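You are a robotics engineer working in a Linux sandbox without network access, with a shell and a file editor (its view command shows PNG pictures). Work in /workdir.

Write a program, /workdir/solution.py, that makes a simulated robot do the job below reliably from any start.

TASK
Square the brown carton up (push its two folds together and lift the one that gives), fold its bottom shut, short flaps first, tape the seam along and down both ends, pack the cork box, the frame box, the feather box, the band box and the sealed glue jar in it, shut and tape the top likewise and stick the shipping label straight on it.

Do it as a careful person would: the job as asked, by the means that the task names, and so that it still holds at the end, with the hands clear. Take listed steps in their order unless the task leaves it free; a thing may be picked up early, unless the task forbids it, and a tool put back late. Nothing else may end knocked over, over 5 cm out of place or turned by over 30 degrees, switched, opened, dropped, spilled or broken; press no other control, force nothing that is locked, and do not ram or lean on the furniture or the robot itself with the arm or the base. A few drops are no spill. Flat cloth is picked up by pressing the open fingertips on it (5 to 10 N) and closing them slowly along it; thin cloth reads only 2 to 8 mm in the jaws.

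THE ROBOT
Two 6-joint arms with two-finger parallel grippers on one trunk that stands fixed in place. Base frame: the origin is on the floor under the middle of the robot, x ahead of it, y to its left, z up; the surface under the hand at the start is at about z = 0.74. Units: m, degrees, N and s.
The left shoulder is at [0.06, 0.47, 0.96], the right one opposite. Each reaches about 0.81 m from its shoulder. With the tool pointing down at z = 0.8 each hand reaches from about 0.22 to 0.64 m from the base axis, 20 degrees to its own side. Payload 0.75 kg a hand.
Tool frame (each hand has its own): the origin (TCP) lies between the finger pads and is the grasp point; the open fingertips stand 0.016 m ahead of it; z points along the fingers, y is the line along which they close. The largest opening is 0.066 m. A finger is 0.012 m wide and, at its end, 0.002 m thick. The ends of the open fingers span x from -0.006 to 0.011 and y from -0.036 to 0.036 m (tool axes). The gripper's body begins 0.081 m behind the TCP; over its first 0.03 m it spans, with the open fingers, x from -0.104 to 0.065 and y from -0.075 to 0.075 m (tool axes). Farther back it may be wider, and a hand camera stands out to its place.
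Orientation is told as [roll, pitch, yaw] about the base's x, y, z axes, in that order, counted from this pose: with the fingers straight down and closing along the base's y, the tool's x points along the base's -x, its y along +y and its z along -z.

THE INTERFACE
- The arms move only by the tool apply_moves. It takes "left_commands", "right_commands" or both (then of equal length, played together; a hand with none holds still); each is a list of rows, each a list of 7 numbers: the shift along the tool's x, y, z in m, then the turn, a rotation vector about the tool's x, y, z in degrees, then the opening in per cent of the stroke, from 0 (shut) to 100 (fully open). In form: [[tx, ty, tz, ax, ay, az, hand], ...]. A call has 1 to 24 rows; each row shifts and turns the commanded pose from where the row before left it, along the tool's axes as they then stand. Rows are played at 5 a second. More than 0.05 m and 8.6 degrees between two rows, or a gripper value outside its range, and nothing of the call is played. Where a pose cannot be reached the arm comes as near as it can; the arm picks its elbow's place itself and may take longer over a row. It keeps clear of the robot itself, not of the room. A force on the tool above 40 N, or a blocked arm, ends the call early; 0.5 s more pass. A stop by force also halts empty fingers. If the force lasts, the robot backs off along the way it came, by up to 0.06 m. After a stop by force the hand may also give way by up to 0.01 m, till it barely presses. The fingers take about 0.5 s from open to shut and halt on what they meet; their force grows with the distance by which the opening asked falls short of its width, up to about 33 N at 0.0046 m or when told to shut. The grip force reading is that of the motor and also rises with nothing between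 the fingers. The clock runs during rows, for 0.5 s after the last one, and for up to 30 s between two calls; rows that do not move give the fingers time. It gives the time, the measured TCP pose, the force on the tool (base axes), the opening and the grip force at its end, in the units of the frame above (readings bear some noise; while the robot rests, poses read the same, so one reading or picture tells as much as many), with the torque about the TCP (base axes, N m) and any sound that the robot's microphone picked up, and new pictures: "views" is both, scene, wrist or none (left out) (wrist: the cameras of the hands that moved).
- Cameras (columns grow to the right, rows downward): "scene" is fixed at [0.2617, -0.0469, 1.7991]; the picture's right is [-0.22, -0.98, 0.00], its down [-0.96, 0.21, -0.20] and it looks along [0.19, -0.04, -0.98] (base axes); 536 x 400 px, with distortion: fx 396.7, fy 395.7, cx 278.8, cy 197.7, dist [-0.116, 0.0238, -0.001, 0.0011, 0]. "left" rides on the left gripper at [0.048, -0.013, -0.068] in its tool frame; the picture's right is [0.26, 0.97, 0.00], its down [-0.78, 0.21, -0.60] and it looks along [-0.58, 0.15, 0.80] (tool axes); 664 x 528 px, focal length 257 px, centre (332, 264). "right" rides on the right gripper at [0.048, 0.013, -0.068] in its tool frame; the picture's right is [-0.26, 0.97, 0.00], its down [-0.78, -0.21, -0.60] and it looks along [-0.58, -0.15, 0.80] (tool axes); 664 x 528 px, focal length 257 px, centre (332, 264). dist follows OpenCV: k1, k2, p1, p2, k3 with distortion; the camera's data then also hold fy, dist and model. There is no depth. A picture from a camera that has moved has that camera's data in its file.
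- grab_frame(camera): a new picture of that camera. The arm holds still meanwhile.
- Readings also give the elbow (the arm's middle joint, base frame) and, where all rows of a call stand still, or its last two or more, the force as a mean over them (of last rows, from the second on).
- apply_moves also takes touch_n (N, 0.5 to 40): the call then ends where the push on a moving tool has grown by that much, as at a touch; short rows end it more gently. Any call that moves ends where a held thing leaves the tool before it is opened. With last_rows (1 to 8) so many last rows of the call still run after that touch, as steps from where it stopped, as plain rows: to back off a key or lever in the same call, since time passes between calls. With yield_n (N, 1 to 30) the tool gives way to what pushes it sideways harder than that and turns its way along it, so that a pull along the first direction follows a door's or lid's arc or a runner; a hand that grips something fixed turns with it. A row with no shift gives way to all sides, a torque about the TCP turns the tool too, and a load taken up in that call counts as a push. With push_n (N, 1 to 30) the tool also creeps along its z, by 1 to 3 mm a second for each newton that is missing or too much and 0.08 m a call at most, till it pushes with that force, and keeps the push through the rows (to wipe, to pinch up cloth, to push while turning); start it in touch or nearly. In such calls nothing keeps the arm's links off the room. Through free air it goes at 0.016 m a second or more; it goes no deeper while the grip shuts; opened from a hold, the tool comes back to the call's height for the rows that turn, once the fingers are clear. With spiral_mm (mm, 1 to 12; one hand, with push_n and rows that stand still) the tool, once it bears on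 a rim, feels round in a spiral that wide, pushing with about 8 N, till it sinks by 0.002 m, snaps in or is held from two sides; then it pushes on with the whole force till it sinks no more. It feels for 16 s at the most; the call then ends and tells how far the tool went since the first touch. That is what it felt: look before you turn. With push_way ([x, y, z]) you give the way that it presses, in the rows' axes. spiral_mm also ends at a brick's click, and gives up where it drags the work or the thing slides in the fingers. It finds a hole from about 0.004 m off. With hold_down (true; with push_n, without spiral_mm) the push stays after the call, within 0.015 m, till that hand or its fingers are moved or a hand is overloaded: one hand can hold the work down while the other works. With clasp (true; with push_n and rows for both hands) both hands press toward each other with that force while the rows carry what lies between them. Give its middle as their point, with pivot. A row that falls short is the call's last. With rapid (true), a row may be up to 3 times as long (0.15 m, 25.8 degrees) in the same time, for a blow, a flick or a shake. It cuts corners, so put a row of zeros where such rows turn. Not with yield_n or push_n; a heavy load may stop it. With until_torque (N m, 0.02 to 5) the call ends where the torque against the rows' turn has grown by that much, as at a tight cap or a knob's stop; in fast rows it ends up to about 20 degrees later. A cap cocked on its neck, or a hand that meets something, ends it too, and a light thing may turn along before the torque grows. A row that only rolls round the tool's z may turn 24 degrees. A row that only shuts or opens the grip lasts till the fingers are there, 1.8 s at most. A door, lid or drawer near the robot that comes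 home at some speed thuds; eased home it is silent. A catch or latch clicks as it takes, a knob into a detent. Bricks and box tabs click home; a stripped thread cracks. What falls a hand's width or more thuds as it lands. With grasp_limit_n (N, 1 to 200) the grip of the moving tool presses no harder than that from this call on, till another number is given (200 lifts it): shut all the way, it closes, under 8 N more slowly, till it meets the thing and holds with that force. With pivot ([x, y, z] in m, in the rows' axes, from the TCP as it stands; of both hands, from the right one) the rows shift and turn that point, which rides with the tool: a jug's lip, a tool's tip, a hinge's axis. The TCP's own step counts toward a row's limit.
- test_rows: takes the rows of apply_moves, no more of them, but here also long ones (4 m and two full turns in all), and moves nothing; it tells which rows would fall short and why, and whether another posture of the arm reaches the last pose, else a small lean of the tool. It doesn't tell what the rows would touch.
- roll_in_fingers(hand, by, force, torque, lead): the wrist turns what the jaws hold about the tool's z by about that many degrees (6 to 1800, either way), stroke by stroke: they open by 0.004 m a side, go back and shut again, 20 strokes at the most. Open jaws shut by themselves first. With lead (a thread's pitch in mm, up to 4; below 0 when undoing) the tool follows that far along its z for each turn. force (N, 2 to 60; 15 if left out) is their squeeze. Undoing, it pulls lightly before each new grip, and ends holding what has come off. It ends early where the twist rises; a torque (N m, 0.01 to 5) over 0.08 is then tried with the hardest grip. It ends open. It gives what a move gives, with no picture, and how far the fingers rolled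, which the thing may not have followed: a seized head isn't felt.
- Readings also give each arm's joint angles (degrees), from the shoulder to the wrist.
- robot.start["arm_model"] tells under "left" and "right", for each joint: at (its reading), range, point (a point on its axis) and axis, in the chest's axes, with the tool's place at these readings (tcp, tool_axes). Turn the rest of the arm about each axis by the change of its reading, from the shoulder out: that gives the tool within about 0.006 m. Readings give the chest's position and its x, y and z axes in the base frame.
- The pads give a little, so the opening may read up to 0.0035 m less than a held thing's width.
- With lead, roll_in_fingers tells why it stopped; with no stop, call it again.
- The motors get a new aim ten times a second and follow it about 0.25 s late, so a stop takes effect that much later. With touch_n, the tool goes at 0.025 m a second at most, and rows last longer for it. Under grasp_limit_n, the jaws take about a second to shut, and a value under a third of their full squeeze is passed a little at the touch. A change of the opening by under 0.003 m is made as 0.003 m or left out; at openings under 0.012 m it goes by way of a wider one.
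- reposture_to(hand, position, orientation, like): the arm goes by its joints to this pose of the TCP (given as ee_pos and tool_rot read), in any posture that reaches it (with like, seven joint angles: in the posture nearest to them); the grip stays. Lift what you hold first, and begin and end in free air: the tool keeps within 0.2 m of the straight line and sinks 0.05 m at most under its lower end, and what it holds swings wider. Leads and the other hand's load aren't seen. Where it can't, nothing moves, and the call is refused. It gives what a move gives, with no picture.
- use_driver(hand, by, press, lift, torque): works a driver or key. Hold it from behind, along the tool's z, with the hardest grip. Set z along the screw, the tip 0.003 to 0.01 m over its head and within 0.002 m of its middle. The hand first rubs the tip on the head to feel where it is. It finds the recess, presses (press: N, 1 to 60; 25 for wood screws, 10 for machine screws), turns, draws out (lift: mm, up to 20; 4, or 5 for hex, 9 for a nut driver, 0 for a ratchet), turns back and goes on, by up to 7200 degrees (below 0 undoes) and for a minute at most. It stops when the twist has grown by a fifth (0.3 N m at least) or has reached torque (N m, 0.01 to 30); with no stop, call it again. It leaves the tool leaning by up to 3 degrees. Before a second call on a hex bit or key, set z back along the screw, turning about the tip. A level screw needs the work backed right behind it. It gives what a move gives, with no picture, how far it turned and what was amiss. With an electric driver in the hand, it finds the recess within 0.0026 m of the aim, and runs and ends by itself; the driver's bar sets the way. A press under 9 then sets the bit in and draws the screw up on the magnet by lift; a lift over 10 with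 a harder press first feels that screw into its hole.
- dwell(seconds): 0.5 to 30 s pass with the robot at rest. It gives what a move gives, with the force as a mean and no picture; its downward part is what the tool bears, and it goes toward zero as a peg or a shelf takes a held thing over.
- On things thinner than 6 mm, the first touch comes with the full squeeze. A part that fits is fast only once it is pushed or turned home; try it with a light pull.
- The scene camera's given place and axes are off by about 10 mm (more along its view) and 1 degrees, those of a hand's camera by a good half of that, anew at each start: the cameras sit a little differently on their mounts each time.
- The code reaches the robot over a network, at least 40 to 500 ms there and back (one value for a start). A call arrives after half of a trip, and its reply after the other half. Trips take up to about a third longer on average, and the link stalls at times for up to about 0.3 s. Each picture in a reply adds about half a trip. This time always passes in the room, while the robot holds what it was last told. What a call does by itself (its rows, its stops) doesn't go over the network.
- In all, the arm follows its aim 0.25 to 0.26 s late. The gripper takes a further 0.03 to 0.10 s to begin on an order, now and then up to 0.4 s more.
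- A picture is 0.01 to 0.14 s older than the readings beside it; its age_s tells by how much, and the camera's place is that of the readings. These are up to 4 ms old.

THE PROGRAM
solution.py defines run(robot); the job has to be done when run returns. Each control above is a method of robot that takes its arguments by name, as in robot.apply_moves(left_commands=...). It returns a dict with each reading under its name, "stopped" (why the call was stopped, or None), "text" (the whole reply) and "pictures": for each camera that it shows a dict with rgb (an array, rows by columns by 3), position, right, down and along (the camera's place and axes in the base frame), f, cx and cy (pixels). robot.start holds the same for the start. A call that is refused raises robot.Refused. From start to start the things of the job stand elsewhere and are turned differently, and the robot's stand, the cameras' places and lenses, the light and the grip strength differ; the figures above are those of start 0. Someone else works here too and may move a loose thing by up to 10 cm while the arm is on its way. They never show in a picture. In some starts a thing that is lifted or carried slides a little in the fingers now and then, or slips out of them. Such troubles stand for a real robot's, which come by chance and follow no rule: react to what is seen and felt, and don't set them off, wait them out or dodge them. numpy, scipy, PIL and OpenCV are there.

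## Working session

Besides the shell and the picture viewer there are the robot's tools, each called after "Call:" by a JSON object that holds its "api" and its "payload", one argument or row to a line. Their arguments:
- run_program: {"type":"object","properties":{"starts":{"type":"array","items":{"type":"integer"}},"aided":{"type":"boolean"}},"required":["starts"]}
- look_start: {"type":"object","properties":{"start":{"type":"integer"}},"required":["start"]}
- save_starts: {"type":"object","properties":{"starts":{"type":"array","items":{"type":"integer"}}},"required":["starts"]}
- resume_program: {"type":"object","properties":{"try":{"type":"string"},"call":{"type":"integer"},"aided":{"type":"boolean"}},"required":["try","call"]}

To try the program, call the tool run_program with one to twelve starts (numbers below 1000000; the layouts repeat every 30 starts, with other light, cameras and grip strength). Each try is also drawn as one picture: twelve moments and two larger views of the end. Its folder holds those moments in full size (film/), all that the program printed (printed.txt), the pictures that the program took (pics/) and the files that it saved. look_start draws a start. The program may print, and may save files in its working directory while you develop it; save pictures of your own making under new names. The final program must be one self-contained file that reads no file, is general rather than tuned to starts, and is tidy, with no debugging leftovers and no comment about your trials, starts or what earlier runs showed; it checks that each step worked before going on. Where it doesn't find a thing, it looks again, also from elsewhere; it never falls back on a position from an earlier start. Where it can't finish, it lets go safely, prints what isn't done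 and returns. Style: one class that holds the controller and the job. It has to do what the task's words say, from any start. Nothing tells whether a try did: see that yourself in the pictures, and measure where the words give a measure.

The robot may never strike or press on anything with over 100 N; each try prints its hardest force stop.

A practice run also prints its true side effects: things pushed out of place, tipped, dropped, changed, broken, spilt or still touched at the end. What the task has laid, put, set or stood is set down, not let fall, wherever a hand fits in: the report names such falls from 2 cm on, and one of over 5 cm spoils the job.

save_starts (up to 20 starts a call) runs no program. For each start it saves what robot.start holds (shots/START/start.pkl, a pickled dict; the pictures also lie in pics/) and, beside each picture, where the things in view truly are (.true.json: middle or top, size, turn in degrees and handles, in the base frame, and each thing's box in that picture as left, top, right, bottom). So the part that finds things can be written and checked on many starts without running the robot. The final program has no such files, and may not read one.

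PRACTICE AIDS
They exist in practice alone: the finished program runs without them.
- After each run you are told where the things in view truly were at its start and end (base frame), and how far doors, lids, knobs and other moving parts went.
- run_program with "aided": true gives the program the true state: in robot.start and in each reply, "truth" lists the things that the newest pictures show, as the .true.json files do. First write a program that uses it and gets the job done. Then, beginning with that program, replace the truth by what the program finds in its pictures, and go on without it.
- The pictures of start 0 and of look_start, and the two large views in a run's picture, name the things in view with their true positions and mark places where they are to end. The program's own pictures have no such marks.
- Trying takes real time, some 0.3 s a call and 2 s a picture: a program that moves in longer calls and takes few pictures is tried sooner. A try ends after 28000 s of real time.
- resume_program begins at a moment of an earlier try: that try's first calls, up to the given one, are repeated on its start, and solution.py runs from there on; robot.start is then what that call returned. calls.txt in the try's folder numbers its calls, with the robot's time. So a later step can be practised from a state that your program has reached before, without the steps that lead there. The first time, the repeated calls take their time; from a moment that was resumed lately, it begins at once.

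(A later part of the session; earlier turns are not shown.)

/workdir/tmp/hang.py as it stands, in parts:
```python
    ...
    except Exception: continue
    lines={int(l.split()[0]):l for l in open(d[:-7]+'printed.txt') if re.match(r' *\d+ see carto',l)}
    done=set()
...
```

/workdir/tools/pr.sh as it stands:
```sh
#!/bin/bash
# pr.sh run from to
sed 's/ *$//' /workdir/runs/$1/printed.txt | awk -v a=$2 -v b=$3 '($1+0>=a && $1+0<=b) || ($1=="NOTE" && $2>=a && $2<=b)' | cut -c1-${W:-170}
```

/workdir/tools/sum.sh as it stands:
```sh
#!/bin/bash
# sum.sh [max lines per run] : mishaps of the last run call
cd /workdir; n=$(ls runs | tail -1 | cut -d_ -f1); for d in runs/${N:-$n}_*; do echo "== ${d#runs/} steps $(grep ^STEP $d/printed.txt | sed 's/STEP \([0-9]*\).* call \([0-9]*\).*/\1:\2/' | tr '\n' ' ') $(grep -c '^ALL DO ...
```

Call:
{"api": "run_program", "payload": {
  "starts": [206,237,37,41,255,107,213,44],
  "aided": true
}}

```text
start 206: the program ran to its end; ended at 424 s after 164 calls; force stops 0; side effects: none; picture: runs/121_start206/film.png
truly, at the start (base frame, m): brown carton middle [0.478, -0.163, 0.742], turned -80.0 degrees; cork box middle [0.303, 0.062, 0.753], turned -162.0 degrees; brown carton inside top [0.435, -0.17, 0.819], turned -80.0 degrees; frame box middle [0.444, 0.034, 0.76], turned -163.0 degrees; feather box middle [0.462, 0.255, 0.755], turned -16.0 degrees; band box middle [0.421, 0.135, 0.754], turned -169.0 degrees; sealed glue jar middle [0.313, 0.16, 0.759], turned -99.0 degrees; shipping label middle [0.598, 0.092, 0.815], turned -119.0 degrees; brown carton left bottom flap middle [0.39, -0.148, 0.748], turned to 0.0 degrees (shut 90.0, open 0.0); brown carton front bottom flap middle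 [0.391, -0.178, 0.742], turned to -0.0 degrees (shut 90.0, open 0.0); brown carton back bottom flap middle [0.416, -0.326, 0.751], turned to 0.0 degrees (shut 90.0, open 0.0); brown carton left wall middle [0.473, -0.133, 0.748], turned to 2.0 degrees (shut 90.0, open 0.0); brown carton back wall middle [0.504, -0.311, 0.751], turned to 178.0 degrees (shut 90.0, open 0.0); brown carton left top flap middle [0.557, -0.119, 0.748], turned to 0.0 degrees (shut 90.0, open 0.0); brown carton front top flap middle [0.566, -0.148, 0.742], turned to -0.0 degrees (shut 90.0, open 0.0); brown carton back top flap middle [0.591, -0.296, 0.751], turned to 0.0 degrees (shut 90.0, open 0.0)
truly, at the end (base frame, m): brown carton middle [0.439, -0.073, 0.866], turned 143.0 degrees; cork box middle [0.328, 0.239, 0.753], turned 0.0 degrees; brown carton inside top [0.392, -0.135, 0.911], turned 143.0 degrees; frame box middle [0.444, 0.034, 0.76], turned -163.0 degrees; feather box middle [0.462, 0.255, 0.755], turned -16.0 degrees; band box middle [0.421, 0.135, 0.754], turned -169.0 degrees; shipping label middle [0.598, 0.092, 0.815], turned -119.0 degrees; brown carton back bottom flap middle [0.342, -0.202, 0.955], turned to -11.2 degrees (shut 90.0, open 0.0); brown carton left bottom flap middle [0.477, -0.199, 0.951], turned to 0.7 degrees (shut 90.0, open 0.0); brown carton back wall middle [0.346, -0.196, 0.866], turned to 89.9 degrees (shut 90.0, open 0.0); brown carton left wall middle [0.477, -0.199, 0.866], turned to 90.1 degrees (shut 90.0, open 0.0); brown carton right bottom flap middle [0.307, -0.07, 0.951], turned to -1.4 degrees (shut 90.0, open 0.0); brown carton front bottom flap middle [0.443, -0.067, 0.954], turned to -12.0 degrees (shut 90.0, open 0.0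); brown carton right wall middle [0.307, -0.07, 0.866], turned to 90.1 degrees (shut 90.0, open 0.0); brown carton back top flap middle [0.346, -0.196, 0.778], turned to 0.0 degrees (shut 90.0, open 0.0); brown carton left top flap middle [0.477, -0.199, 0.782], turned to 0.0 degrees (shut 90.0, open 0.0)
truly, parts that move: brown carton left bottom flap turns from 90 (shut) to 0 (open) degrees: 0 at the start, 0 to 0.7 on the way, 0.7 at the end; brown carton front bottom flap turns from 90 (shut) to 0 (open) degrees: -0 at the start, -26.3 to 1.8 on the way, -12 at the end; brown carton back bottom flap turns from 90 (shut) to 0 (open) degrees: 0 at the start, -24.6 to 0.8 on the way, -11.2 at the end; brown carton left wall turns from 90 (shut) to 0 (open) degrees: 2 at the start, 2 to 135 on the way, 90.1 at the end; brown carton back wall turns from 90 (shut) to 0 (open) degrees: 178 at the start, 45 to 178 on the way, 89.9 at the end; brown carton left top flap turns from 90 (shut) to 0 (open) degrees: 0 at the start, 0 to 0 on the way, 0 at the end; brown carton front top flap turns from 90 (shut) to 0 (open) degrees: -0 at the start, -0 to -0 on the way, 0 at the end; brown carton back top flap turns from 90 (shut) to 0 (open) degrees: 0 at the start, 0 to 0 on the way, 0 at the end

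start 237: the program ran to its end; ended at 591 s after 216 calls; force stops 0; side effects: none; picture: runs/121_start237/film.png
truly, at the start (base frame, m): cork box middle [0.323, 0.012, 0.753], turned -65.0 degrees; brown carton inside top [0.369, -0.222, 0.818], turned -99.0 degrees; frame box middle [0.439, -0.022, 0.76], turned -129.0 degrees; feather box middle [0.35, 0.143, 0.755], turned 118.0 degrees; band box middle [0.515, 0.171, 0.754], turned 125.0 degrees; sealed glue jar middle [0.582, -0.082, 0.759], turned -67.0 degrees; shipping label middle [0.61, 0.062, 0.815], turned -93.0 degrees; brown carton front bottom flap middle [0.325, -0.215, 0.742], turned to 0.0 degrees (shut 90.0, open 0.0); brown carton left bottom flap middle [0.333, -0.186, 0.748], turned to 0.0 degrees (shut 90.0, open 0.0); brown carton back bottom flap middle [0.302, -0.363, 0.751], turned to 0.0 degrees (shut 90.0, open 0.0); brown carton left wall middle [0.417, -0.199, 0.748], turned to 2.0 degrees (shut 90.0, open 0.0); brown carton back wall middle [0.39, -0.377, 0.751], turned to 178.0 degrees (shut 90.0, open 0.0); brown carton left top flap middle [0.501, -0.212, 0.748], turned to 0.0 degrees (shut 90.0, open 0.0); brown carton front top flap middle [0.5, -0.243, 0.742], turned to 0.0 degrees (shut 90.0, open 0.0); brown carton back top flap middle [0.477, -0.391, 0.751], turned to 0.0 degrees (shut 90.0, open 0.0)
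truly, at the end (base frame, m): brown carton middle [0.442, -0.073, 0.866], turned 143.0 degrees; cork box middle [0.411, 0.199, 0.753], turned 120.0 degrees; brown carton inside top [0.395, -0.135, 0.911], turned 143.0 degrees; frame box middle [0.432, 0.079, 0.76], turned -120.0 degrees; feather box middle [0.35, 0.143, 0.755], turned 118.0 degrees; band box middle [0.515, 0.171, 0.754], turned 125.0 degrees; sealed glue jar middle [0.274, 0.094, 0.759], turned 29.0 degrees; shipping label middle [0.61, 0.062, 0.815], turned -93.0 degrees; brown carton back bottom flap middle [0.344, -0.201, 0.955], turned to -10.4 degrees (shut 90.0, open 0.0); brown carton left bottom flap middle [0.48, -0.198, 0.951], turned to 0.5 degrees (shut 90.0, open 0.0); brown carton back wall middle [0.348, -0.195, 0.866], turned to 90.8 degrees (shut 90.0, open 0.0); brown carton left wall middle [0.48, -0.199, 0.866], turned to 89.2 degrees (shut 90.0, open 0.0); brown carton right bottom flap middle [0.309, -0.069, 0.951], turned to -1.4 degrees (shut 90.0, open 0.0); brown carton front bottom flap middle [0.447, -0.067, 0.954], turned to -12.8 degrees (shut 90.0, open 0.0); brown carton back top flap middle [0.348, -0.195, 0.778], turned to 0.0 degrees (shut 90.0, open 0.0); brown carton right wall middle [0.309, -0.07, 0.866], turned to 89.2 degrees (shut 90.0, open 0.0)
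truly, parts that move: brown carton front bottom flap turns from 90 (shut) to 0 (open) degrees: 0 at the start, -27.5 to 0.8 on the way, -12.8 at the end; brown carton left bottom flap turns from 90 (shut) to 0 (open) degrees: 0 at the start, 0 to 0.9 on the way, 0.5 at the end; brown carton back bottom flap turns from 90 (shut) to 0 (open) degrees: 0 at the start, -22.9 to 1.3 on the way, -10.4 at the end; brown carton left wall turns from 90 (shut) to 0 (open) degrees: 2 at the start, 2 to 135 on the way, 89.2 at the end; brown carton back wall turns from 90 (shut) to 0 (open) degrees: 178 at the start, 45 to 178 on the way, 90.8 at the end; brown carton left top flap turns from 90 (shut) to 0 (open) degrees: 0 at the start, 0 to 0 on the way, 0 at the end; brown carton front top flap turns from 90 (shut) to 0 (open) degrees: 0 at the start, 0 to 1.4 on the way, 1.4 at the end; brown carton back top flap turns from 90 (shut) to 0 (open) degrees: 0 at the start, 0 to 0 on the way, 0 at the end

start 37: the program ran to its end; ended at 497 s after 172 calls; force stops 0; side effects: none; picture: runs/121_start37/film.png
truly, at the start (base frame, m): brown carton middle [0.49, -0.071, 0.742], turned -74.0 degrees; cork box middle [0.389, 0.16, 0.753], turned 11.0 degrees; brown carton inside top [0.447, -0.083, 0.818], turned -74.0 degrees; frame box middle [0.503, 0.174, 0.76], turned -95.0 degrees; feather box middle [0.387, 0.259, 0.755], turned -92.0 degrees; band box middle [0.463, 0.343, 0.754], turned -97.0 degrees; sealed glue jar middle [0.594, 0.348, 0.759], turned 126.0 degrees; shipping label middle [0.657, 0.172, 0.815], turned -98.0 degrees; brown carton left bottom flap middle [0.4, -0.065, 0.748], turned to 0.0 degrees (shut 90.0, open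 0.0); brown carton front bottom flap middle [0.404, -0.095, 0.742], turned to 0.0 degrees (shut 90.0, open 0.0); brown carton left wall middle [0.482, -0.042, 0.748], turned to 2.0 degrees (shut 90.0, open 0.0); brown carton back bottom flap middle [0.445, -0.239, 0.751], turned to 0.0 degrees (shut 90.0, open 0.0); brown carton back wall middle [0.53, -0.215, 0.751], turned to 178.0 degrees (shut 90.0, open 0.0); brown carton left top flap middle [0.564, -0.019, 0.748], turned to 0.0 degrees (shut 90.0, open 0.0); brown carton front top flap middle [0.575, -0.047, 0.742], turned to 0.0 degrees (shut 90.0, open 0.0); brown carton back top flap middle [0.616, -0.191, 0.751], turned to 0.0 degrees (shut 90.0, open 0.0)
truly, at the end (base frame, m): brown carton middle [0.448, -0.074, 0.866], turned 142.0 degrees; cork box middle [0.389, 0.16, 0.753], turned 11.0 degrees; brown carton inside top [0.401, -0.134, 0.911], turned 142.0 degrees; frame box middle [0.503, 0.174, 0.76], turned -95.0 degrees; feather box middle [0.387, 0.259, 0.755], turned -92.0 degrees; band box middle [0.463, 0.343, 0.754], turned -97.0 degrees; sealed glue jar middle [0.594, 0.348, 0.759], turned 126.0 degrees; shipping label middle [0.657, 0.172, 0.815], turned -98.0 degrees; brown carton back bottom flap middle [0.344, -0.198, 0.954], turned to -12.5 degrees (shut 90.0, open 0.0); brown carton left bottom flap middle [0.483, -0.198, 0.951], turned to -0.7 degrees (shut 90.0, open 0.0); brown carton back wall middle [0.349, -0.191, 0.866], turned to 92.6 degrees (shut 90.0, open 0.0); brown carton left wall middle [0.483, -0.198, 0.866], turned to 87.4 degrees (shut 90.0, open 0.0); brown carton right bottom flap middle [0.314, -0.067, 0.951], turned to -0.4 degrees (shut 90.0, open 0.0);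 brown carton front bottom flap middle [0.453, -0.067, 0.954], turned to -13.1 degrees (shut 90.0, open 0.0); brown carton right wall middle [0.314, -0.067, 0.866], turned to 87.4 degrees (shut 90.0, open 0.0); brown carton back top flap middle [0.349, -0.191, 0.778], turned to 0.2 degrees (shut 90.0, open 0.0)
truly, parts that move: brown carton left bottom flap turns from 90 (shut) to 0 (open) degrees: 0 at the start, -0.9 to 0.6 on the way, -0.7 at the end; brown carton front bottom flap turns from 90 (shut) to 0 (open) degrees: 0 at the start, -27.5 to 2.5 on the way, -13.1 at the end; brown carton left wall turns from 90 (shut) to 0 (open) degrees: 2 at the start, 2 to 135 on the way, 87.4 at the end; brown carton back bottom flap turns from 90 (shut) to 0 (open) degrees: 0 at the start, -26.3 to 1.1 on the way, -12.5 at the end; brown carton back wall turns from 90 (shut) to 0 (open) degrees: 178 at the start, 45 to 178 on the way, 92.6 at the end; brown carton left top flap turns from 90 (shut) to 0 (open) degrees: 0 at the start, 0 to 0 on the way, 0 at the end; brown carton front top flap turns from 90 (shut) to 0 (open) degrees: 0 at the start, 0 to 1.4 on the way, 1.4 at the end; brown carton back top flap turns from 90 (shut) to 0 (open) degrees: 0 at the start, 0 to 0.2 on the way, 0.2 at the end

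start 41: the program ran to its end; ended at 408 s after 143 calls; force stops 0; side effects: none; picture: runs/121_start41/film.png
truly, at the start (base frame, m): brown carton middle [0.418, -0.068, 0.742], turned -90.0 degrees; cork box middle [0.434, 0.119, 0.753], turned -174.0 degrees; brown carton inside top [0.374, -0.068, 0.818], turned -90.0 degrees; frame box middle [0.458, 0.207, 0.76], turned 165.0 degrees; feather box middle [0.346, 0.287, 0.755], turned -107.0 degrees; band box middle [0.479, 0.324, 0.754], turned -73.0 degrees; sealed glue jar middle [0.613, 0.326, 0.759], turned 22.0 degrees; shipping label middle [0.621, 0.2, 0.815], turned -74.0 degrees; brown carton back wall middle [0.418, -0.218, 0.751], turned to 178.0 degrees (shut 90.0, open 0.0); brown carton left wall middle [0.418, -0.038, 0.748], turned to 2.0 degrees (shut 90.0, open 0.0); brown carton front bottom flap middle [0.329, -0.068, 0.742], turned to 0.0 degrees (shut 90.0, open 0.0); brown carton back bottom flap middle [0.329, -0.218, 0.751], turned to 0.0 degrees (shut 90.0, open 0.0); brown carton left bottom flap middle [0.333, -0.038, 0.748], turned to 0.0 degrees (shut 90.0, open 0.0); brown carton front top flap middle [0.507, -0.068, 0.742], turned to 0.0 degrees (shut 90.0, open 0.0); brown carton back top flap middle [0.507, -0.218, 0.751], turned to 0.0 degrees (shut 90.0, open 0.0); brown carton left top flap middle [0.503, -0.038, 0.748], turned to 0.0 degrees (shut 90.0, open 0.0)
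truly, at the end (base frame, m): brown carton middle [0.446, -0.078, 0.866], turned 142.0 degrees; cork box middle [0.434, 0.119, 0.753], turned -174.0 degrees; brown carton inside top [0.399, -0.138, 0.911], turned 142.0 degrees; frame box middle [0.458, 0.207, 0.76], turned 165.0 degrees; feather box middle [0.346, 0.287, 0.755], turned -107.0 degrees; band box middle [0.479, 0.324, 0.754], turned -73.0 degrees; sealed glue jar middle [0.613, 0.326, 0.759], turned 22.0 degrees; shipping label middle [0.621, 0.2, 0.815], turned -74.0 degrees; brown carton back bottom flap middle [0.349, -0.207, 0.955], turned to -11.4 degrees (shut 90.0, open 0.0); brown carton left bottom flap middle [0.484, -0.205, 0.951], turned to -0.1 degrees (shut 90.0, open 0.0); brown carton back wall middle [0.354, -0.201, 0.866], turned to 89.0 degrees (shut 90.0, open 0.0); brown carton left wall middle [0.484, -0.205, 0.866], turned to 91.0 degrees (shut 90.0, open 0.0); brown carton right bottom flap middle [0.315, -0.073, 0.951], turned to -1.4 degrees (shut 90.0, open 0.0); brown carton front bottom flap middle [0.452, -0.071, 0.954], turned to -13.0 degrees (shut 90.0, open 0.0); brown carton right wall middle [0.316, -0.074, 0.866], turned to 91.0 degrees (shut 90.0, open 0.0); brown carton back top flap middle [0.354, -0.201, 0.778], turned to -0.0 degrees (shut 90.0, open 0.0)
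truly, parts that move: brown carton back wall turns from 90 (shut) to 0 (open) degrees: 178 at the start, 45 to 178 on the way, 89 at the end; brown carton left wall turns from 90 (shut) to 0 (open) degrees: 2 at the start, 2 to 135 on the way, 91 at the end; brown carton front bottom flap turns from 90 (shut) to 0 (open) degrees: 0 at the start, -27.7 to 1.9 on the way, -13 at the end; brown carton back bottom flap turns from 90 (shut) to 0 (open) degrees: 0 at the start, -24.9 to 0.8 on the way, -11.4 at the end; brown carton left bottom flap turns from 90 (shut) to 0 (open) degrees: 0 at the start, -0.1 to 0 on the way, -0.1 at the end; brown carton front top flap turns from 90 (shut) to 0 (open) degrees: 0 at the start, 0 to 0 on the way, 0 at the end; brown carton back top flap turns from 90 (shut) to 0 (open) degrees: 0 at the start, 0 to 0 on the way, -0 at the end; brown carton left top flap turns from 90 (shut) to 0 (open) degrees: 0 at the start, 0 to 0 on the way, 0 at the end

start 255: the program ran to its end; ended at 545 s after 197 calls; force stops 0; side effects: none; picture: runs/121_start255/film.png
truly, at the start (base frame, m): brown carton middle [0.501, -0.216, 0.742], turned -78.0 degrees; cork box middle [0.399, 0.009, 0.753], turned 63.0 degrees; brown carton inside top [0.458, -0.225, 0.818], turned -78.0 degrees; frame box middle [0.516, 0.007, 0.76], turned -82.0 degrees; feather box middle [0.366, 0.134, 0.755], turned -48.0 degrees; band box middle [0.465, 0.191, 0.754], turned 111.0 degrees; sealed glue jar middle [0.578, 0.212, 0.759], turned -71.0 degrees; shipping label middle [0.603, 0.091, 0.815], turned -94.0 degrees; brown carton left bottom flap middle [0.412, -0.204, 0.748], turned to 0.0 degrees (shut 90.0, open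 0.0); brown carton front bottom flap middle [0.415, -0.234, 0.742], turned to 0.0 degrees (shut 90.0, open 0.0); brown carton left wall middle [0.495, -0.186, 0.748], turned to 2.0 degrees (shut 90.0, open 0.0); brown carton back bottom flap middle [0.445, -0.381, 0.751], turned to 0.0 degrees (shut 90.0, open 0.0); brown carton left top flap middle [0.578, -0.169, 0.748], turned to 0.0 degrees (shut 90.0, open 0.0); label feeder middle [0.629, 0.089, 0.777], turned -94.0 degrees; brown carton front top flap middle [0.588, -0.198, 0.742], turned to 0.0 degrees (shut 90.0, open 0.0); brown carton back wall middle [0.532, -0.362, 0.751], turned to 178.0 degrees (shut 90.0, open 0.0)
truly, at the end (base frame, m): brown carton middle [0.445, -0.071, 0.866], turned 143.0 degrees; cork box middle [0.435, 0.062, 0.753], turned -120.0 degrees; brown carton inside top [0.398, -0.132, 0.911], turned 143.0 degrees; frame box middle [0.376, 0.219, 0.76], turned -180.0 degrees; feather box middle [0.366, 0.134, 0.755], turned -48.0 degrees; band box middle [0.465, 0.191, 0.754], turned 111.0 degrees; sealed glue jar middle [0.578, 0.212, 0.759], turned -71.0 degrees; shipping label middle [0.603, 0.091, 0.815], turned -94.0 degrees; brown carton back bottom flap middle [0.347, -0.201, 0.954], turned to -13.4 degrees (shut 90.0, open 0.0); brown carton left bottom flap middle [0.483, -0.197, 0.951], turned to 0.6 degrees (shut 90.0, open 0.0); brown carton back wall middle [0.353, -0.194, 0.866], turned to 89.5 degrees (shut 90.0, open 0.0); brown carton left wall middle [0.483, -0.198, 0.866], turned to 90.5 degrees (shut 90.0, open 0.0); brown carton right bottom flap middle [0.313, -0.067, 0.951], turned to -1.4 degrees (shut 90.0, open 0.0); brown carton front bottom flap middle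 [0.45, -0.065, 0.954], turned to -12.4 degrees (shut 90.0, open 0.0); brown carton back top flap middle [0.353, -0.194, 0.778], turned to 0.0 degrees (shut 90.0, open 0.0); brown carton right wall middle [0.314, -0.068, 0.866], turned to 90.5 degrees (shut 90.0, open 0.0)
truly, parts that move: brown carton left bottom flap turns from 90 (shut) to 0 (open) degrees: 0 at the start, 0 to 0.7 on the way, 0.6 at the end; brown carton front bottom flap turns from 90 (shut) to 0 (open) degrees: 0 at the start, -26.5 to 1 on the way, -12.4 at the end; brown carton left wall turns from 90 (shut) to 0 (open) degrees: 2 at the start, 2 to 135 on the way, 90.5 at the end; brown carton back bottom flap turns from 90 (shut) to 0 (open) degrees: 0 at the start, -27.9 to 0.8 on the way, -13.4 at the end; brown carton left top flap turns from 90 (shut) to 0 (open) degrees: 0 at the start, 0 to 0 on the way, 0 at the end; brown carton front top flap turns from 90 (shut) to 0 (open) degrees: 0 at the start, 0 to 1.4 on the way, 1.4 at the end; brown carton back wall turns from 90 (shut) to 0 (open) degrees: 178 at the start, 45 to 178 on the way, 89.5 at the end; brown carton back top flap turns from 90 (shut) to 0 (open) degrees: 0 at the start, 0 to 0 on the way, 0 at the end

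start 107: the program ran to its end; ended at 423 s after 146 calls; force stops 0; side effects: none; picture: runs/121_start107/film.png
truly, at the start (base frame, m): brown carton middle [0.461, -0.116, 0.742], turned -70.0 degrees; cork box middle [0.434, 0.066, 0.753], turned 18.0 degrees; brown carton inside top [0.419, -0.131, 0.819], turned -70.0 degrees; frame box middle [0.502, 0.197, 0.76], turned -180.0 degrees; feather box middle [0.39, 0.246, 0.755], turned 103.0 degrees; band box middle [0.501, 0.303, 0.754], turned -159.0 degrees; sealed glue jar middle [0.559, 0.069, 0.759], turned 98.0 degrees; shipping label middle [0.616, 0.181, 0.815], turned -80.0 degrees; brown carton left bottom flap middle [0.37, -0.117, 0.748], turned to 0.0 degrees (shut 90.0, open 0.0); brown carton front bottom flap middle [0.377, -0.147, 0.742], turned to -0.0 degrees (shut 90.0, open 0.0); brown carton left wall middle [0.45, -0.087, 0.748], turned to 2.0 degrees (shut 90.0, open 0.0); brown carton back bottom flap middle [0.429, -0.287, 0.751], turned to 0.0 degrees (shut 90.0, open 0.0); brown carton left top flap middle [0.53, -0.058, 0.748], turned to 0.0 degrees (shut 90.0, open 0.0); brown carton front top flap middle [0.544, -0.085, 0.742], turned to -0.0 degrees (shut 90.0, open 0.0); brown carton back wall middle [0.513, -0.256, 0.751], turned to 178.0 degrees (shut 90.0, open 0.0); brown carton right bottom flap middle [0.443, -0.314, 0.744], turned to -0.0 degrees (shut 90.0, open 0.0)
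truly, at the end (base frame, m): brown carton middle [0.437, -0.077, 0.866], turned 143.0 degrees; cork box middle [0.434, 0.066, 0.753], turned 18.0 degrees; brown carton inside top [0.391, -0.138, 0.911], turned 143.0 degrees; band box middle [0.501, 0.303, 0.754], turned -159.0 degrees; sealed glue jar middle [0.559, 0.069, 0.759], turned 98.0 degrees; shipping label middle [0.616, 0.181, 0.815], turned -80.0 degrees; brown carton back bottom flap middle [0.34, -0.205, 0.955], turned to -11.1 degrees (shut 90.0, open 0.0); brown carton left bottom flap middle [0.476, -0.203, 0.951], turned to 0.4 degrees (shut 90.0, open 0.0); brown carton back wall middle [0.345, -0.2, 0.866], turned to 89.8 degrees (shut 90.0, open 0.0); brown carton left wall middle [0.476, -0.203, 0.866], turned to 90.2 degrees (shut 90.0, open 0.0); brown carton right bottom flap middle [0.305, -0.073, 0.951], turned to -1.4 degrees (shut 90.0, open 0.0); brown carton front bottom flap middle [0.441, -0.071, 0.955], turned to -10.6 degrees (shut 90.0, open 0.0); brown carton back top flap middle [0.345, -0.2, 0.778], turned to -0.1 degrees (shut 90.0, open 0.0); brown carton right wall middle [0.306, -0.073, 0.866], turned to 90.2 degrees (shut 90.0, open 0.0); brown carton left top flap middle [0.476, -0.203, 0.782], turned to 0.0 degrees (shut 90.0, open 0.0); brown carton front top flap middle [0.437, -0.077, 0.778], turned to 1.4 degrees (shut 90.0, open 0.0)
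truly, parts that move: brown carton left bottom flap turns from 90 (shut) to 0 (open) degrees: 0 at the start, 0 to 0.4 on the way, 0.4 at the end; brown carton front bottom flap turns from 90 (shut) to 0 (open) degrees: -0 at the start, -23.9 to 0.3 on the way, -10.6 at the end; brown carton left wall turns from 90 (shut) to 0 (open) degrees: 2 at the start, 2 to 135 on the way, 90.2 at the end; brown carton back bottom flap turns from 90 (shut) to 0 (open) degrees: 0 at the start, -24.4 to 0.8 on the way, -11.1 at the end; brown carton left top flap turns from 90 (shut) to 0 (open) degrees: 0 at the start, 0 to 0 on the way, 0 at the end; brown carton front top flap turns from 90 (shut) to 0 (open) degrees: -0 at the start, -0 to 1.4 on the way, 1.4 at the end; brown carton back wall turns from 90 (shut) to 0 (open) degrees: 178 at the start, 45 to 178 on the way, 89.8 at the end; brown carton right bottom flap turns from 90 (shut) to 0 (open) degrees: -0 at the start, -6.1 to 3 on the way, -1.4 at the end

start 213: the program ran to its end; ended at 608 s after 202 calls; force stops 0; side effects: none; picture: runs/121_start213/film.png
truly, at the start (base frame, m): cork box middle [0.4, 0.059, 0.753], turned -168.0 degrees; brown carton inside top [0.419, -0.211, 0.818], turned -75.0 degrees; frame box middle [0.593, 0.196, 0.76], turned -116.0 degrees; feather box middle [0.351, 0.213, 0.755], turned -25.0 degrees; band box middle [0.468, 0.176, 0.754], turned 70.0 degrees; sealed glue jar middle [0.51, 0.015, 0.759], turned -130.0 degrees; shipping label middle [0.595, 0.045, 0.815], turned -85.0 degrees; brown carton left bottom flap middle [0.372, -0.192, 0.748], turned to 0.0 degrees (shut 90.0, open 0.0); brown carton front bottom flap middle [0.377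, -0.222, 0.742], turned to 0.0 degrees (shut 90.0, open 0.0); brown carton left wall middle [0.454, -0.17, 0.748], turned to 2.0 degrees (shut 90.0, open 0.0); brown carton left top flap middle [0.536, -0.147, 0.748], turned to 0.0 degrees (shut 90.0, open 0.0); brown carton front top flap middle [0.548, -0.175, 0.742], turned to 0.0 degrees (shut 90.0, open 0.0); brown carton back bottom flap middle [0.417, -0.367, 0.751], turned to 0.0 degrees (shut 90.0, open 0.0); brown carton back wall middle [0.502, -0.343, 0.751], turned to 178.0 degrees (shut 90.0, open 0.0); brown carton back top flap middle [0.588, -0.32, 0.751], turned to 0.0 degrees (shut 90.0, open 0.0); label feeder middle [0.62, 0.047, 0.777], turned -85.0 degrees
truly, at the end (base frame, m): brown carton middle [0.442, -0.071, 0.866], turned 143.0 degrees; brown carton inside top [0.396, -0.132, 0.911], turned 143.0 degrees; frame box middle [0.593, 0.196, 0.76], turned -116.0 degrees; feather box middle [0.351, 0.213, 0.755], turned -25.0 degrees; sealed glue jar middle [0.276, 0.154, 0.759], turned -45.0 degrees; shipping label middle [0.595, 0.045, 0.815], turned -85.0 degrees; brown carton back bottom flap middle [0.344, -0.2, 0.954], turned to -13.2 degrees (shut 90.0, open 0.0); brown carton left bottom flap middle [0.48, -0.196, 0.951], turned to 0.7 degrees (shut 90.0, open 0.0); brown carton back wall middle [0.349, -0.193, 0.866], turned to 90.0 degrees (shut 90.0, open 0.0); brown carton left wall middle [0.481, -0.197, 0.866], turned to 90.0 degrees (shut 90.0, open 0.0); brown carton right bottom flap middle [0.31, -0.067, 0.951], turned to -1.4 degrees (shut 90.0, open 0.0); brown carton front bottom flap middle [0.447, -0.064, 0.954], turned to -12.1 degrees (shut 90.0, open 0.0); brown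 carton back top flap middle [0.349, -0.193, 0.778], turned to 0.0 degrees (shut 90.0, open 0.0); brown carton right wall middle [0.311, -0.067, 0.866], turned to 90.0 degrees (shut 90.0, open 0.0); brown carton left top flap middle [0.481, -0.197, 0.782], turned to 0.0 degrees (shut 90.0, open 0.0); brown carton front top flap middle [0.442, -0.071, 0.778], turned to 1.4 degrees (shut 90.0, open 0.0)
truly, parts that move: brown carton left bottom flap turns from 90 (shut) to 0 (open) degrees: 0 at the start, 0 to 0.7 on the way, 0.7 at the end; brown carton front bottom flap turns from 90 (shut) to 0 (open) degrees: 0 at the start, -26 to 0.8 on the way, -12.1 at the end; brown carton left wall turns from 90 (shut) to 0 (open) degrees: 2 at the start, 2 to 135 on the way, 90 at the end; brown carton left top flap turns from 90 (shut) to 0 (open) degrees: 0 at the start, 0 to 0 on the way, 0 at the end; brown carton front top flap turns from 90 (shut) to 0 (open) degrees: 0 at the start, 0 to 1.4 on the way, 1.4 at the end; brown carton back bottom flap turns from 90 (shut) to 0 (open) degrees: 0 at the start, -27.5 to 0.8 on the way, -13.2 at the end; brown carton back wall turns from 90 (shut) to 0 (open) degrees: 178 at the start, 45 to 178 on the way, 90 at the end; brown carton back top flap turns from 90 (shut) to 0 (open) degrees: 0 at the start, 0 to 0 on the way, 0 at the end

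start 44: the program ran to its end; ended at 555 s after 184 calls; force stops 1, the hardest at 58 N; side effects: none; picture: runs/121_start44/film.png
truly, at the start (base frame, m): brown carton middle [0.399, -0.072, 0.742], turned -61.0 degrees; cork box middle [0.319, 0.207, 0.753], turned -61.0 degrees; brown carton inside top [0.36, -0.093, 0.819], turned -61.0 degrees; frame box middle [0.48, 0.174, 0.76], turned 112.0 degrees; feather box middle [0.338, 0.339, 0.755], turned -30.0 degrees; band box middle [0.533, 0.287, 0.754], turned 102.0 degrees; sealed glue jar middle [0.63, 0.299, 0.759], turned 28.0 degrees; shipping label middle [0.601, 0.145, 0.815], turned -87.0 degrees; brown carton left bottom flap middle [0.31, -0.087, 0.748], turned to 0.0 degrees (shut 90.0, open 0.0); brown carton left wall middle [0.385, -0.045, 0.748], turned to 2.0 degrees (shut 90.0, open 0.0); brown carton front bottom flap middle [0.321, -0.115, 0.742], turned to -0.0 degrees (shut 90.0, open 0.0); brown carton left top flap middle [0.459, -0.004, 0.748], turned to 0.0 degrees (shut 90.0, open 0.0); brown carton front top flap middle [0.477, -0.029, 0.742], turned to -0.0 degrees (shut 90.0, open 0.0); brown carton back wall middle [0.472, -0.203, 0.751], turned to 178.0 degrees (shut 90.0, open 0.0); brown carton back bottom flap middle [0.394, -0.246, 0.751], turned to 0.0 degrees (shut 90.0, open 0.0); brown carton back top flap middle [0.549, -0.16, 0.751], turned to 0.0 degrees (shut 90.0, open 0.0)
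truly, at the end (base frame, m): brown carton middle [0.44, -0.071, 0.866], turned 143.0 degrees; brown carton inside top [0.393, -0.132, 0.911], turned 143.0 degrees; frame box middle [0.48, 0.174, 0.76], turned 112.0 degrees; feather box middle [0.338, 0.339, 0.755], turned -30.0 degrees; band box middle [0.533, 0.287, 0.754], turned 102.0 degrees; sealed glue jar middle [0.63, 0.299, 0.759], turned 28.0 degrees; shipping label middle [0.601, 0.145, 0.815], turned -87.0 degrees; brown carton back bottom flap middle [0.34, -0.199, 0.954], turned to -13.1 degrees (shut 90.0, open 0.0); brown carton left bottom flap middle [0.477, -0.197, 0.951], turned to -0.1 degrees (shut 90.0, open 0.0); brown carton back wall middle [0.345, -0.193, 0.866], turned to 90.7 degrees (shut 90.0, open 0.0); brown carton left wall middle [0.477, -0.197, 0.866], turned to 89.3 degrees (shut 90.0, open 0.0); brown carton right bottom flap middle [0.307, -0.066, 0.951], turned to -1.4 degrees (shut 90.0, open 0.0); brown carton front bottom flap middle [0.445, -0.065, 0.954], turned to -12.5 degrees (shut 90.0, open 0.0); brown carton back top flap middle [0.345, -0.193, 0.778], turned to -0.0 degrees (shut 90.0, open 0.0); brown carton right wall middle [0.307, -0.067, 0.866], turned to 89.3 degrees (shut 90.0, open 0.0); brown carton left top flap middle [0.477, -0.197, 0.782], turned to 0.0 degrees (shut 90.0, open 0.0)
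truly, parts that move: brown carton left bottom flap turns from 90 (shut) to 0 (open) degrees: 0 at the start, -0.1 to 0.3 on the way, -0.1 at the end; brown carton left wall turns from 90 (shut) to 0 (open) degrees: 2 at the start, 2 to 135 on the way, 89.3 at the end; brown carton front bottom flap turns from 90 (shut) to 0 (open) degrees: -0 at the start, -26.6 to 0.3 on the way, -12.5 at the end; brown carton left top flap turns from 90 (shut) to 0 (open) degrees: 0 at the start, 0 to 0 on the way, 0 at the end; brown carton front top flap turns from 90 (shut) to 0 (open) degrees: -0 at the start, -0 to 1.4 on the way, 1.4 at the end; brown carton back wall turns from 90 (shut) to 0 (open) degrees: 178 at the start, 45 to 178 on the way, 90.7 at the end; brown carton back bottom flap turns from 90 (shut) to 0 (open) degrees: 0 at the start, -27.3 to 0.8 on the way, -13.1 at the end; brown carton back top flap turns from 90 (shut) to 0 (open) degrees: 0 at the start, 0 to 0 on the way, -0 at the end
```

```bash
cd /workdir; N=121 tools/sum.sh; for r in runs/121_*; do echo == $r; awk '/^STEP 2/{f=1} /^STEP 3/{f=0} f' $r/printed.txt | grep "see carto" | sed 's/see carto//;s/ at [^ ]*//' | cut -c1-75; done; tools/pr.sh 121_start44 60 150 | cut -c1-190; grep -h ^END runs/121_*/printed.txt
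```

```text
== 121_start107 steps 0:0 1:61 2:110  FAILED
== 121_start206 steps 0:0 1:60 2:128  FAILED
== 121_start213 steps 0:0 1:61 2:166  FAILED
== 121_start237 steps 0:0 1:60 2:182  FAILED
== 121_start255 steps 0:0 1:60 2:162  FAILED
== 121_start37 steps 0:0 1:60 2:136  FAILED
== 121_start41 steps 0:0 1:60 2:107  FAILED
== 121_start44 steps 0:0 1:60 2:149  FAILED
Mishap: a move ended early (stopped in row 4 (right hand): the force on the tool passed its limit at 58 N (the readings are from after the stop)).
  107 MISHAP open_carton:1529 lift_fold:1569 go:733 at 440,-131,742/-117 nz0 err 0,-0,-0/-0.1 sq 2(2)  l e0,0,0 F-2,2,4 r e0,0,0 F-3,-3,8
== runs/121_start107
  114  sh0.80 x1 d1 nz0 err 1,-0,-0/0.2 sq 55(55) 
  126  sh0.87 x1 d7 nz-88 err 2,0,1/0.1 sq 57(58) bb-2
  128  sh0.82 x1 d1 nz-88 err 1,1,0/0.4 sq 57(57) bb-2
  141  sh0.80 x1 d8 nz-88 err 1,-0,0/0.4 sq 90(91) bb-15 fb-11
  146  sh0.77 x1 d5 nz-90 err 0,1,-0/-0.5 sq 90(90) bb-11 fb-11
== runs/121_start206
  132  sh0.91 x1 d0 nz-0 err 1,0,-1/0.0 sq 52(52) 
  144  sh0.76 x1 d4 nz-87 err 1,-1,1/0.2 sq 55(54) bb-2
  146  sh0.66 x1 d2 nz-87 err 1,0,3/0.4 sq 55(54) bb-2
  159  sh0.87 x1 d7 nz-88 err 1,-1,1/-0.1 sq 91(91) bb-15 fb-12
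  164  sh0.79 x1 d8 nz-90 err 1,-0,-0/-0.2 sq 90(90) bb-11 fb-12
== runs/121_start213
  170  sh0.88 x1 d5 nz-0 err 4,1,-2/0.8 sq 54(54) 
  182  sh0.89 x1 d9 nz-87 err 1,-0,1/0.2 sq 56(57) 
  184  sh0.83 x1 d1 nz-87 err 1,0,0/0.2 sq 56(57) 
  197  sh0.79 x1 d6 nz-89 err 1,-2,0/0.1 sq 90(91) bb-15 fb-12
  202  sh0.72 x1 d3 nz-90 err 0,-1,-1/-0.1 sq 90(90) bb-13 fb-12
== runs/121_start237
  185  sh0.88 x1 d2 nz-0 err 1,-0,-2/0.0 sq 53(54) 
  196  sh0.73 x1 d10 nz-86 err 1,-0,-1/0.1 sq 56(56) bb-2
  198  sh0.70 x1 d1 nz-86 err 1,0,-1/0.1 sq 56(56) bb-2
  211  sh0.88 x1 d4 nz-89 err 1,-1,0/0.1 sq 91(91) bb-13 fb-13
  216  sh0.78 x1 d4 nz-90 err 1,-0,-1/0.2 sq 89(89) bb-10 fb-13
== runs/121_start255
  166  sh0.86 x1 d1 nz0 err 2,-0,-2/0.2 sq 52(53) 
  177  sh0.78 x1 d6 nz-88 err 2,-0,0/0.1 sq 55(55) bb-3
  179  sh0.74 x1 d2 nz-88 err 1,0,-1/0.7 sq 55(55) bb-3
  192  sh0.76 x1 d5 nz-89 err 2,-1,-1/0.2 sq 91(91) bb-15 fb-12
  197  sh0.69 x1 d4 nz-90 err 1,-0,-1/0.7 sq 90(89) bb-13 fb-12
== runs/121_start37
  140  sh0.82 x1 d3 nz0 err 1,-0,-2/-0.2 sq 40(41) 
  152  sh0.13 x5 d17 nz-86 err 1,-3,-3/0.4 sq 56(57) bb-3
  154  sh0.64 x1 d2 nz-86 err 1,-1,-2/0.3 sq 56(56) bb-3
  167  sh0.84 x1 d7 nz-89 err -0,-0,-1/-0.1 sq 87(87) bb-14 fb-13
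  172  sh0.78 x1 d6 nz-90 err 0,-0,-1/0.0 sq 87(87) bb-12 fb-13
== runs/121_start41
  111  sh0.88 x1 d1 nz0 err 1,-1,-2/0.4 sq 53(53) 
  123  sh0.76 x1 d4 nz-87 err 2,-1,-1/0.0 sq 56(56) bb-2
  125  sh0.75 x1 d1 nz-87 err 2,-1,-2/-0.0 sq 56(56) bb-2
  138  sh0.84 x1 d7 nz-89 err 1,-1,-2/0.1 sq 92(92) bb-14 fb-13
  143  sh0.78 x1 d13 nz-90 err 2,-1,-1/-0.3 sq 91(92) bb-11 fb-13
== runs/121_start44
  153  sh0.87 x1 d2 nz0 err 2,-0,-1/0.0 sq 53(54) 
  164  sh0.78 x1 d10 nz-87 err 3,-1,1/-0.1 sq 56(56) bb-3
  166  sh0.69 x1 d1 nz-86 err 3,-1,1/0.1 sq 56(56) bb-3
  179  sh0.84 x1 d3 nz-89 err 2,-1,1/-0.1 sq 90(90) bb-15 fb-12
  184  sh0.79 x1 d2 nz-90 err 2,0,-0/0.3 sq 89(88) bb-13 fb-12
  61 see carto sh0.93 x1 d1 ?
  66 see carto sh0.94 x1 d0 at 433,-136,743/-61 nz-0 err 2,-1,-1/0.2 sq 2(2)
  75 see carto sh0.83 x1 d7 at 436,-131,743/-90 nz-0 err 1,-1,-1/0.2 sq 2(2)
  79 see carto sh0.83 x1 d0 at 436,-131,743/-90 nz-0 err 1,-1,-1/0.2 sq 2(2)
  88 see carto sh0.88 x1 d15 at 435,-126,743/-116 nz0 err 1,-1,-1/0.1 sq 2(2)
  94 see carto sh0.86 x1 d1 at 435,-126,742/-116 nz-0 err 1,0,-0/-0.0 sq 2(2)
  100 in at 437,-128,742/-117 nz-0 err -0,2,-0/1.0 sq 2(2)  l e-0,1,-2 F-3,5,4 r e-0,-1,0 F1,-0,3
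  102 see carto sh0.86 x1 d8 at 439,-131,742/-117 nz0 err 1,-1,-0/0.0 sq 2(2)
  106 z2.6 at 440,-131,742/-117 nz0 err 1,-1,-0/0.0 sq 2(2)  l e-2,0,-0 F-7,9,20 r e-1,-0,-0 F-3,-2,9
  NOTE 107 stopped in row 4 (right hand): the force on the tool passed its limit at 58 N (the readings are from after the stop); the commanded pose is now the measured on
  107 MISHAP open_carton:1529 lift_fold:1569 go:733 play:687 send:706 at 440,-131,742/-117 nz0 err 0,-0,-0/-0.1 sq 2(2)  l e0,0,0 F-2,2,4 r e0,0,0 F-3,-3,8
  117 see carto sh0.93 x1 d0 ?
  123 see carto sh0.72 x1 d2 at 440,-131,742/-117 nz-0 err 2,0,-5/-0.0 sq 2(2)
  129 in at 443,-132,742/-119 nz-0 err -1,1,-5/1.8 sq 2(2)  l e0,0,-0 F-4,6,3 r e0,-1,1 F0,-0,2
  131 see carto sh0.74 x1 d8 at 445,-134,742/-119 nz0 err 2,1,-5/0.0 sq 2(2)
  135 z4.7 at 445,-134,742/-119 nz0 err 2,1,-5/0.0 sq 2(2)  l e-2,-0,-0 F-6,7,21 r e-1,1,0 F-1,-3,4
  136 z2.3 at 445,-134,742/-119 nz0 err 2,1,-5/0.0 sq 2(2)  l e-1,-0,-0 F-6,6,20 r e-2,-4,-2 F-6,-11,7
  138 lift 0.73 0.45 at 454,-117,790/-119 nz-0 err 2,1,-5/0.0 sq 42(42) rb2 l e-1,-0,-0 F-5,5,19 r e-1,-1,-4 F-1,-2,-8
  140 top at 490,-54,813/-119 nz-0 err -33,-62,-29/-0.1 sq 102(42) rb3 l e-1,-0,-0 F-5,6,20 r e-1,-3,-1 F-4,-6,3
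  149 see carto sh0.80 x1 d5 at 460,-108,800/-119 nz-0 err 1,0,0/0.0 sq 53(53)
END 08:28:31 cpu 76 pics 56 MB 294 gripN 20.7
END 08:28:22 cpu 67 pics 64 MB 787 gripN 27.6
END 08:31:11 cpu 113 pics 77 MB 786 gripN 29.7
END 08:30:26 cpu 102 pics 85 MB 827 gripN 24.7
END 08:30:13 cpu 105 pics 77 MB 788 gripN 33.7
END 08:29:53 cpu 90 pics 67 MB 285 gripN 32.5
END 08:28:02 cpu 83 pics 56 MB 286 gripN 27.6
END 08:30:28 cpu 92 pics 71 MB 279 gripN 33.5
```

```bash
cd /workdir && grep -n "RESTING =" -A3 src/20_shapes.py; sed -n '/^def distance/,/^def [a-z_]*(/p' src/*.py; cat src/60_goods.py
```

```text
112:RESTING = {GUN: 0.029, LABEL: 0.075, CARTON: 0.006, **{name: size[2] / 2 for name, size in SIZES.items()}}
113-# How else a thing may come to lie when it falls.
114-FALLEN = {GUN: (turn(X, 180), turn(Y, -22) @ turn(X, -90), turn(Y, 48) @ turn(X, -90), turn(Y, -6) @ turn(X, 90)),
115-          JAR: turn(Z, np.array([0, 180])) @ turn(X, 90), FRAMES: (turn(Y, 90),),
def distance(points, boxes):
    """Signed distance of each point from each box."""
    half = np.linalg.norm(boxes[:, :3, :3], axis=1)
    ways = boxes[:, :3, :3] / half[:, None]
    local = np.tensordot(points, ways, (-1, 1)) - np.einsum('ki,kij->kj', boxes[:, :3, 3], ways)
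    beyond = np.abs(local) - half
    return norm(np.maximum(beyond, 0)) + np.minimum(beyond.max(-1), 0)


def cast(origin, rays, boxes):
    # ------------------------------------------------------------------ carrying things

    def pick(self, hand, name, grasp, width, limit=14):
        """Takes a thing up with the tool at `grasp` in its frame; False if it is no longer where it was."""
        self.move(hand, raised(self.place[name] @ grasp, 0.07), STROKE)
        if self.see(name, (hand, 'scene')) > 0.015:
            return False
        self.go(hand, raised(self.place[name] @ grasp, 0.04), 0.008)
        self.trim(hand)
        if self.see(name, (hand,)) > 0.015:
            return False
        self.go(hand, raised(self.place[name] @ grasp, 0.033), 0.004)
        self.go(hand, self.place[name] @ grasp, 0.006)
        self.grip(hand, 0, grasp_limit_n=limit)
        if abs(self.gap(hand) + 0.001 - width) > 0.005:
            self.grip(hand, STROKE, grasp_limit_n=200)
            self.go_by(hand, 0.07 * Z)
            return False
        self.held[hand] = name, np.linalg.inv(grasp)
        if name != GUN:
            self.go_by(hand, 0.06 * Z, 0.01)
        return True

    def check_grip(self, hand, *cameras):
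        """Sees how a thing has slid between the pads; tells whether it was seen there."""
        name, grip = self.held[hand]
        views = self.look(*cameras or [hand])
        if self.has_lost(hand):
            raise RuntimeError(f'the {name} slipped out of the fingers')
        tool, share = self.tool(hand), 0.0
        slide, droops, slips = (0.004, (0, -6, -12, 6), GUN_SLIPS) if name == GUN else (0.01, (0,), (0,))
        for k, slip in enumerate(slips):
            for droop in droops if k == 0 or share < 0.55 else ():
                found = self.fit(name, views, tool @ turn(Y, droop) @ grip @ shift(slip),
                                 (slide, 0.0005, slide, 0.5, 10, 0.5), tool)
                if found[0] > share + 0.03 * bool(k):
                    share, pose, _ = found
        if share > 0.4:
            self.held[hand] = name, np.linalg.solve(tool, pose)
        self.trace('grip %.2f %s' % (share, (between(grip, self.held[hand][1]) * np.repeat([1e3, 1], 3)).round()), name)
        return share > 0.4

    def holding_at(self, hand, pose):
        """The tool pose that brings the held thing to a pose."""
        return pose @ np.linalg.inv(self.held[hand][1])

    def let_go(self, hand, opening=STROKE):
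        name = self.held[hand][0]
        self.place[name] = self.pose_of(name)
        del self.held[hand]
        self.grip(hand, opening, grasp_limit_n=200)

    def put(self, hand, pose):
        """Sets the held thing down on the table."""
        self.move(hand, self.holding_at(hand, raised(pose, 0.06)))
        self.check_grip(hand, 'scene', hand)
        self.lower(hand, pose)

    def lower(self, hand, pose):
        name = self.held[hand][0]
        self.go(hand, self.holding_at(hand, raised(pose, 0.018)), 0.01)
        self.trim(hand)
        self.go(hand, self.holding_at(hand, pose), 0.005)
        self.let_go(hand)
        self.place[name] = pose
        self.go_by(hand, 0.07 * Z, 0.015)
        self.see(name, (hand, 'scene'))

    def plan_carry(self, hand, name, poses, costs):
        """The cheapest way for a hand to bring one of the goods to one of the poses.

        Gives the cost, the tool's pose on the thing before and after the fingers square it, its width and the pose.
        """
        size, options = SIZES[name], []
        yaws = range(0, 360, 20) if name == JAR else range(0, 360, 90 if size[0] < 0.061 else 180)
        for yaw, slope, (lean, twist) in itertools.product(yaws, (90, 80, 70, 60, 50, 42),
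                                                           ((0, 0), (13, 0), (-13, 0), (0, 18), (0, -18))):
            width = size[0] if yaw % 180 == 90 else size[1]
            if not (lean or twist) or width < 0.056 and name != JAR:
                tip = (0.008 + 0.0004 * abs(lean) - size[2] / 2) * Z + 0.01 * cos(slope) * heading(yaw)
                grasp = tip_at(tip, pointing(yaw, slope))
                options.append((0.05 * abs(80 - slope) + 3 * (width > 0.058) + 80 * width * bool(lean or twist),
                                turn(heading(yaw), lean) @ turn(Z, twist) @ grasp, grasp, width))
        margins = np.minimum(self.margins(hand, self.place[name] @ [option[1] for option in options], [name]), 9)
        ranked = [(cost - min(margin, 8 * margin - 28), *rest)
                  for margin, (cost, *rest) in zip(margins, options) if margin > -1]
        best = (np.inf, None, None, None, None)
        for cost, taking, grasp, width in sorted(ranked, key=first)[:4] if len(poses) else ():
            paths = np.stack([raised(poses @ grasp, height) for height in np.linspace(0, 0.07, 4)], 1)
            k, margin = self.choose(hand, paths, costs, STROKE, [name], enough=9)
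            if margin > 2:
                best = min(best, (cost + costs[k] - margin, taking, grasp, width, poses[k]), key=first)
        return best

    def free_places(self, name, spot, keep_out=(), within=1.0):
        """The poses in which one of the goods could stand on the table, and what each costs."""
        cells = GRID[::4, ::4].reshape(-1, 3)
        cells = cells[(norm(cells[:, :2] - spot) < within) & (cells[:, 0] < 0.62)]
        rest = (self.table + SIZES[name][2] / 2) * Z
        boxes = np.array([*self.obstacles([name]), *keep_out, self.place[LABEL] @ block(0.01 * X, (0.19, 0.15, 0.2)),
                          self.place[GUN] @ block((-0.2, 0.0315, 0), (0.3, 0.115, 0.2))])
        poses, costs = [], []
        for yaw in range(0, 360, 30):
            points = cells[:, None] + rest + wireframe(turn(Z, yaw) @ self.body(name))
            room = distance(points, boxes).min((1, 2))
            inside = (points[..., 0].min(1) > self.edges[0]) & (points[..., 1].max(1) < self.edges[1])
            for cell, spare in zip(cells[inside & (room > 0.008)], room[inside & (room > 0.008)]):
                poses.append(shift(cell + rest) @ turn(Z, yaw))
                costs.append(40 * norm(cell[:2] - spot) + 150 * max(cell[0] - 0.54, 0) - 250 * min(spare, 0.03))
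        return np.reshape(poses, (-1, 4, 4)), np.array(costs)

    def ferry(self, name, spot, keep_out, onward=None):
        """Moves one of the goods to the free place nearest to a spot; tells whether there was a way.

        With `onward` grasps, it has to be a place from which the right hand can take it with one of them.
        """
        for _ in range(4):
            poses, costs = self.free_places(name, spot, keep_out, 1 if onward is None else 0.16)
            if onward is not None:
                suited = self.margins(RIGHT, poses[:, None] @ onward[::len(onward) // 2], [name, LEFT]).max(1) > 9
                poses, costs = poses[suited], costs[suited]
            plans = {hand: self.plan_carry(hand, name, poses, costs) for hand in HANDS}
            hand = min(plans, key=lambda hand: plans[hand][0])
            _, taking, grasp, width, pose = plans[hand]
            if grasp is None:
                return False
            self.park(OTHER[hand])
            if self.pick(hand, name, taking, width):
                self.held[hand] = name, np.linalg.inv(grasp)
                self.put(hand, pose)
                return True
        raise RuntimeError(f'the {name} cannot be picked up')

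    def put_aside(self, hand):
        """Sets one of the goods down on the nearest free place."""
        name = self.held[hand][0]
        poses, costs = self.free_places(name, self.place[name][:2, 3])
        paths = np.stack([self.holding_at(hand, raised(poses, height)) for height in (0, 0.03, 0.06)], 1)
        self.put(hand, poses[self.choose(hand, paths, costs, STROKE, enough=12)[0]])

    def lay_flat(self, name):
        """Tips a box that has fallen on its long edge over; from any other side the fingers can turn it."""
        def stroke(way, azimuth, slope):
            return [tip_at(top + way * ahead * normal + up * Z, pointing(azimuth, slope))
                    for ahead, up in ((-0.045, 0.05), (-0.045, -0.028), (0.035, 0))]

        for _ in range(2):
            if name not in (CORKS, FEATHERS) or abs(self.place[name][2, 1]) < 0.7 or self.in_carton(name):
                return
            normal, top = self.place[name][:3, 2], self.place[name][:3, 3] + SIZES[name][1] / 2 * Z
            hand, inward = LEFT if top[1] > 0 else RIGHT, normal[:2] @ unit((0.5, -0.1) - top[:2])
            over, beside, beyond = stroke(*self.best(
                hand, itertools.product((-1, 1), range(-90, 91, 30), (85, 70, 55)), stroke,
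                lambda way, azimuth, slope: -8 * way * inward - 0.1 * slope, opening=0, skip=[name]))
            self.move(hand, over, 0)
            self.go(hand, beside, 0.015)
            self.go(hand, beyond, 0.005)
            self.go_by(hand, 0.07 * Z)
            self.park(hand)
            self.seek_fallen(name)

    def in_the_way(self, boxes, room=0.0):
        return [name for name in GOODS if name not in self.packed
                and distance(wireframe(self.place[name] @ self.body(name)), np.array(boxes)).min() < room]

    def hand_room(self, pose, opening):
        """Boxes round those parts of a hand that come low enough to meet the goods."""
        spheres = hand_spheres(opening)
        return [block(centre, [2 * radius + 0.02] * 3) for centre, radius
                in zip(apply(pose, spheres[:, :3]), spheres[:, 3]) if centre[2] - radius < self.table + 0.05]

    def make_room(self, boxes):
        """Moves the goods that stand in the boxes aside."""
        for _ in range(8):
            self.park(*HANDS)
            self.review()
            names = sorted(self.in_the_way(boxes), key=lambda name: -self.place[name][1, 3])
            if not any(self.ferry(name, SIDING, boxes) for name in names):
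                break
        if self.in_the_way(boxes, -0.02):
            raise RuntimeError('there is no room to work on the table')
```

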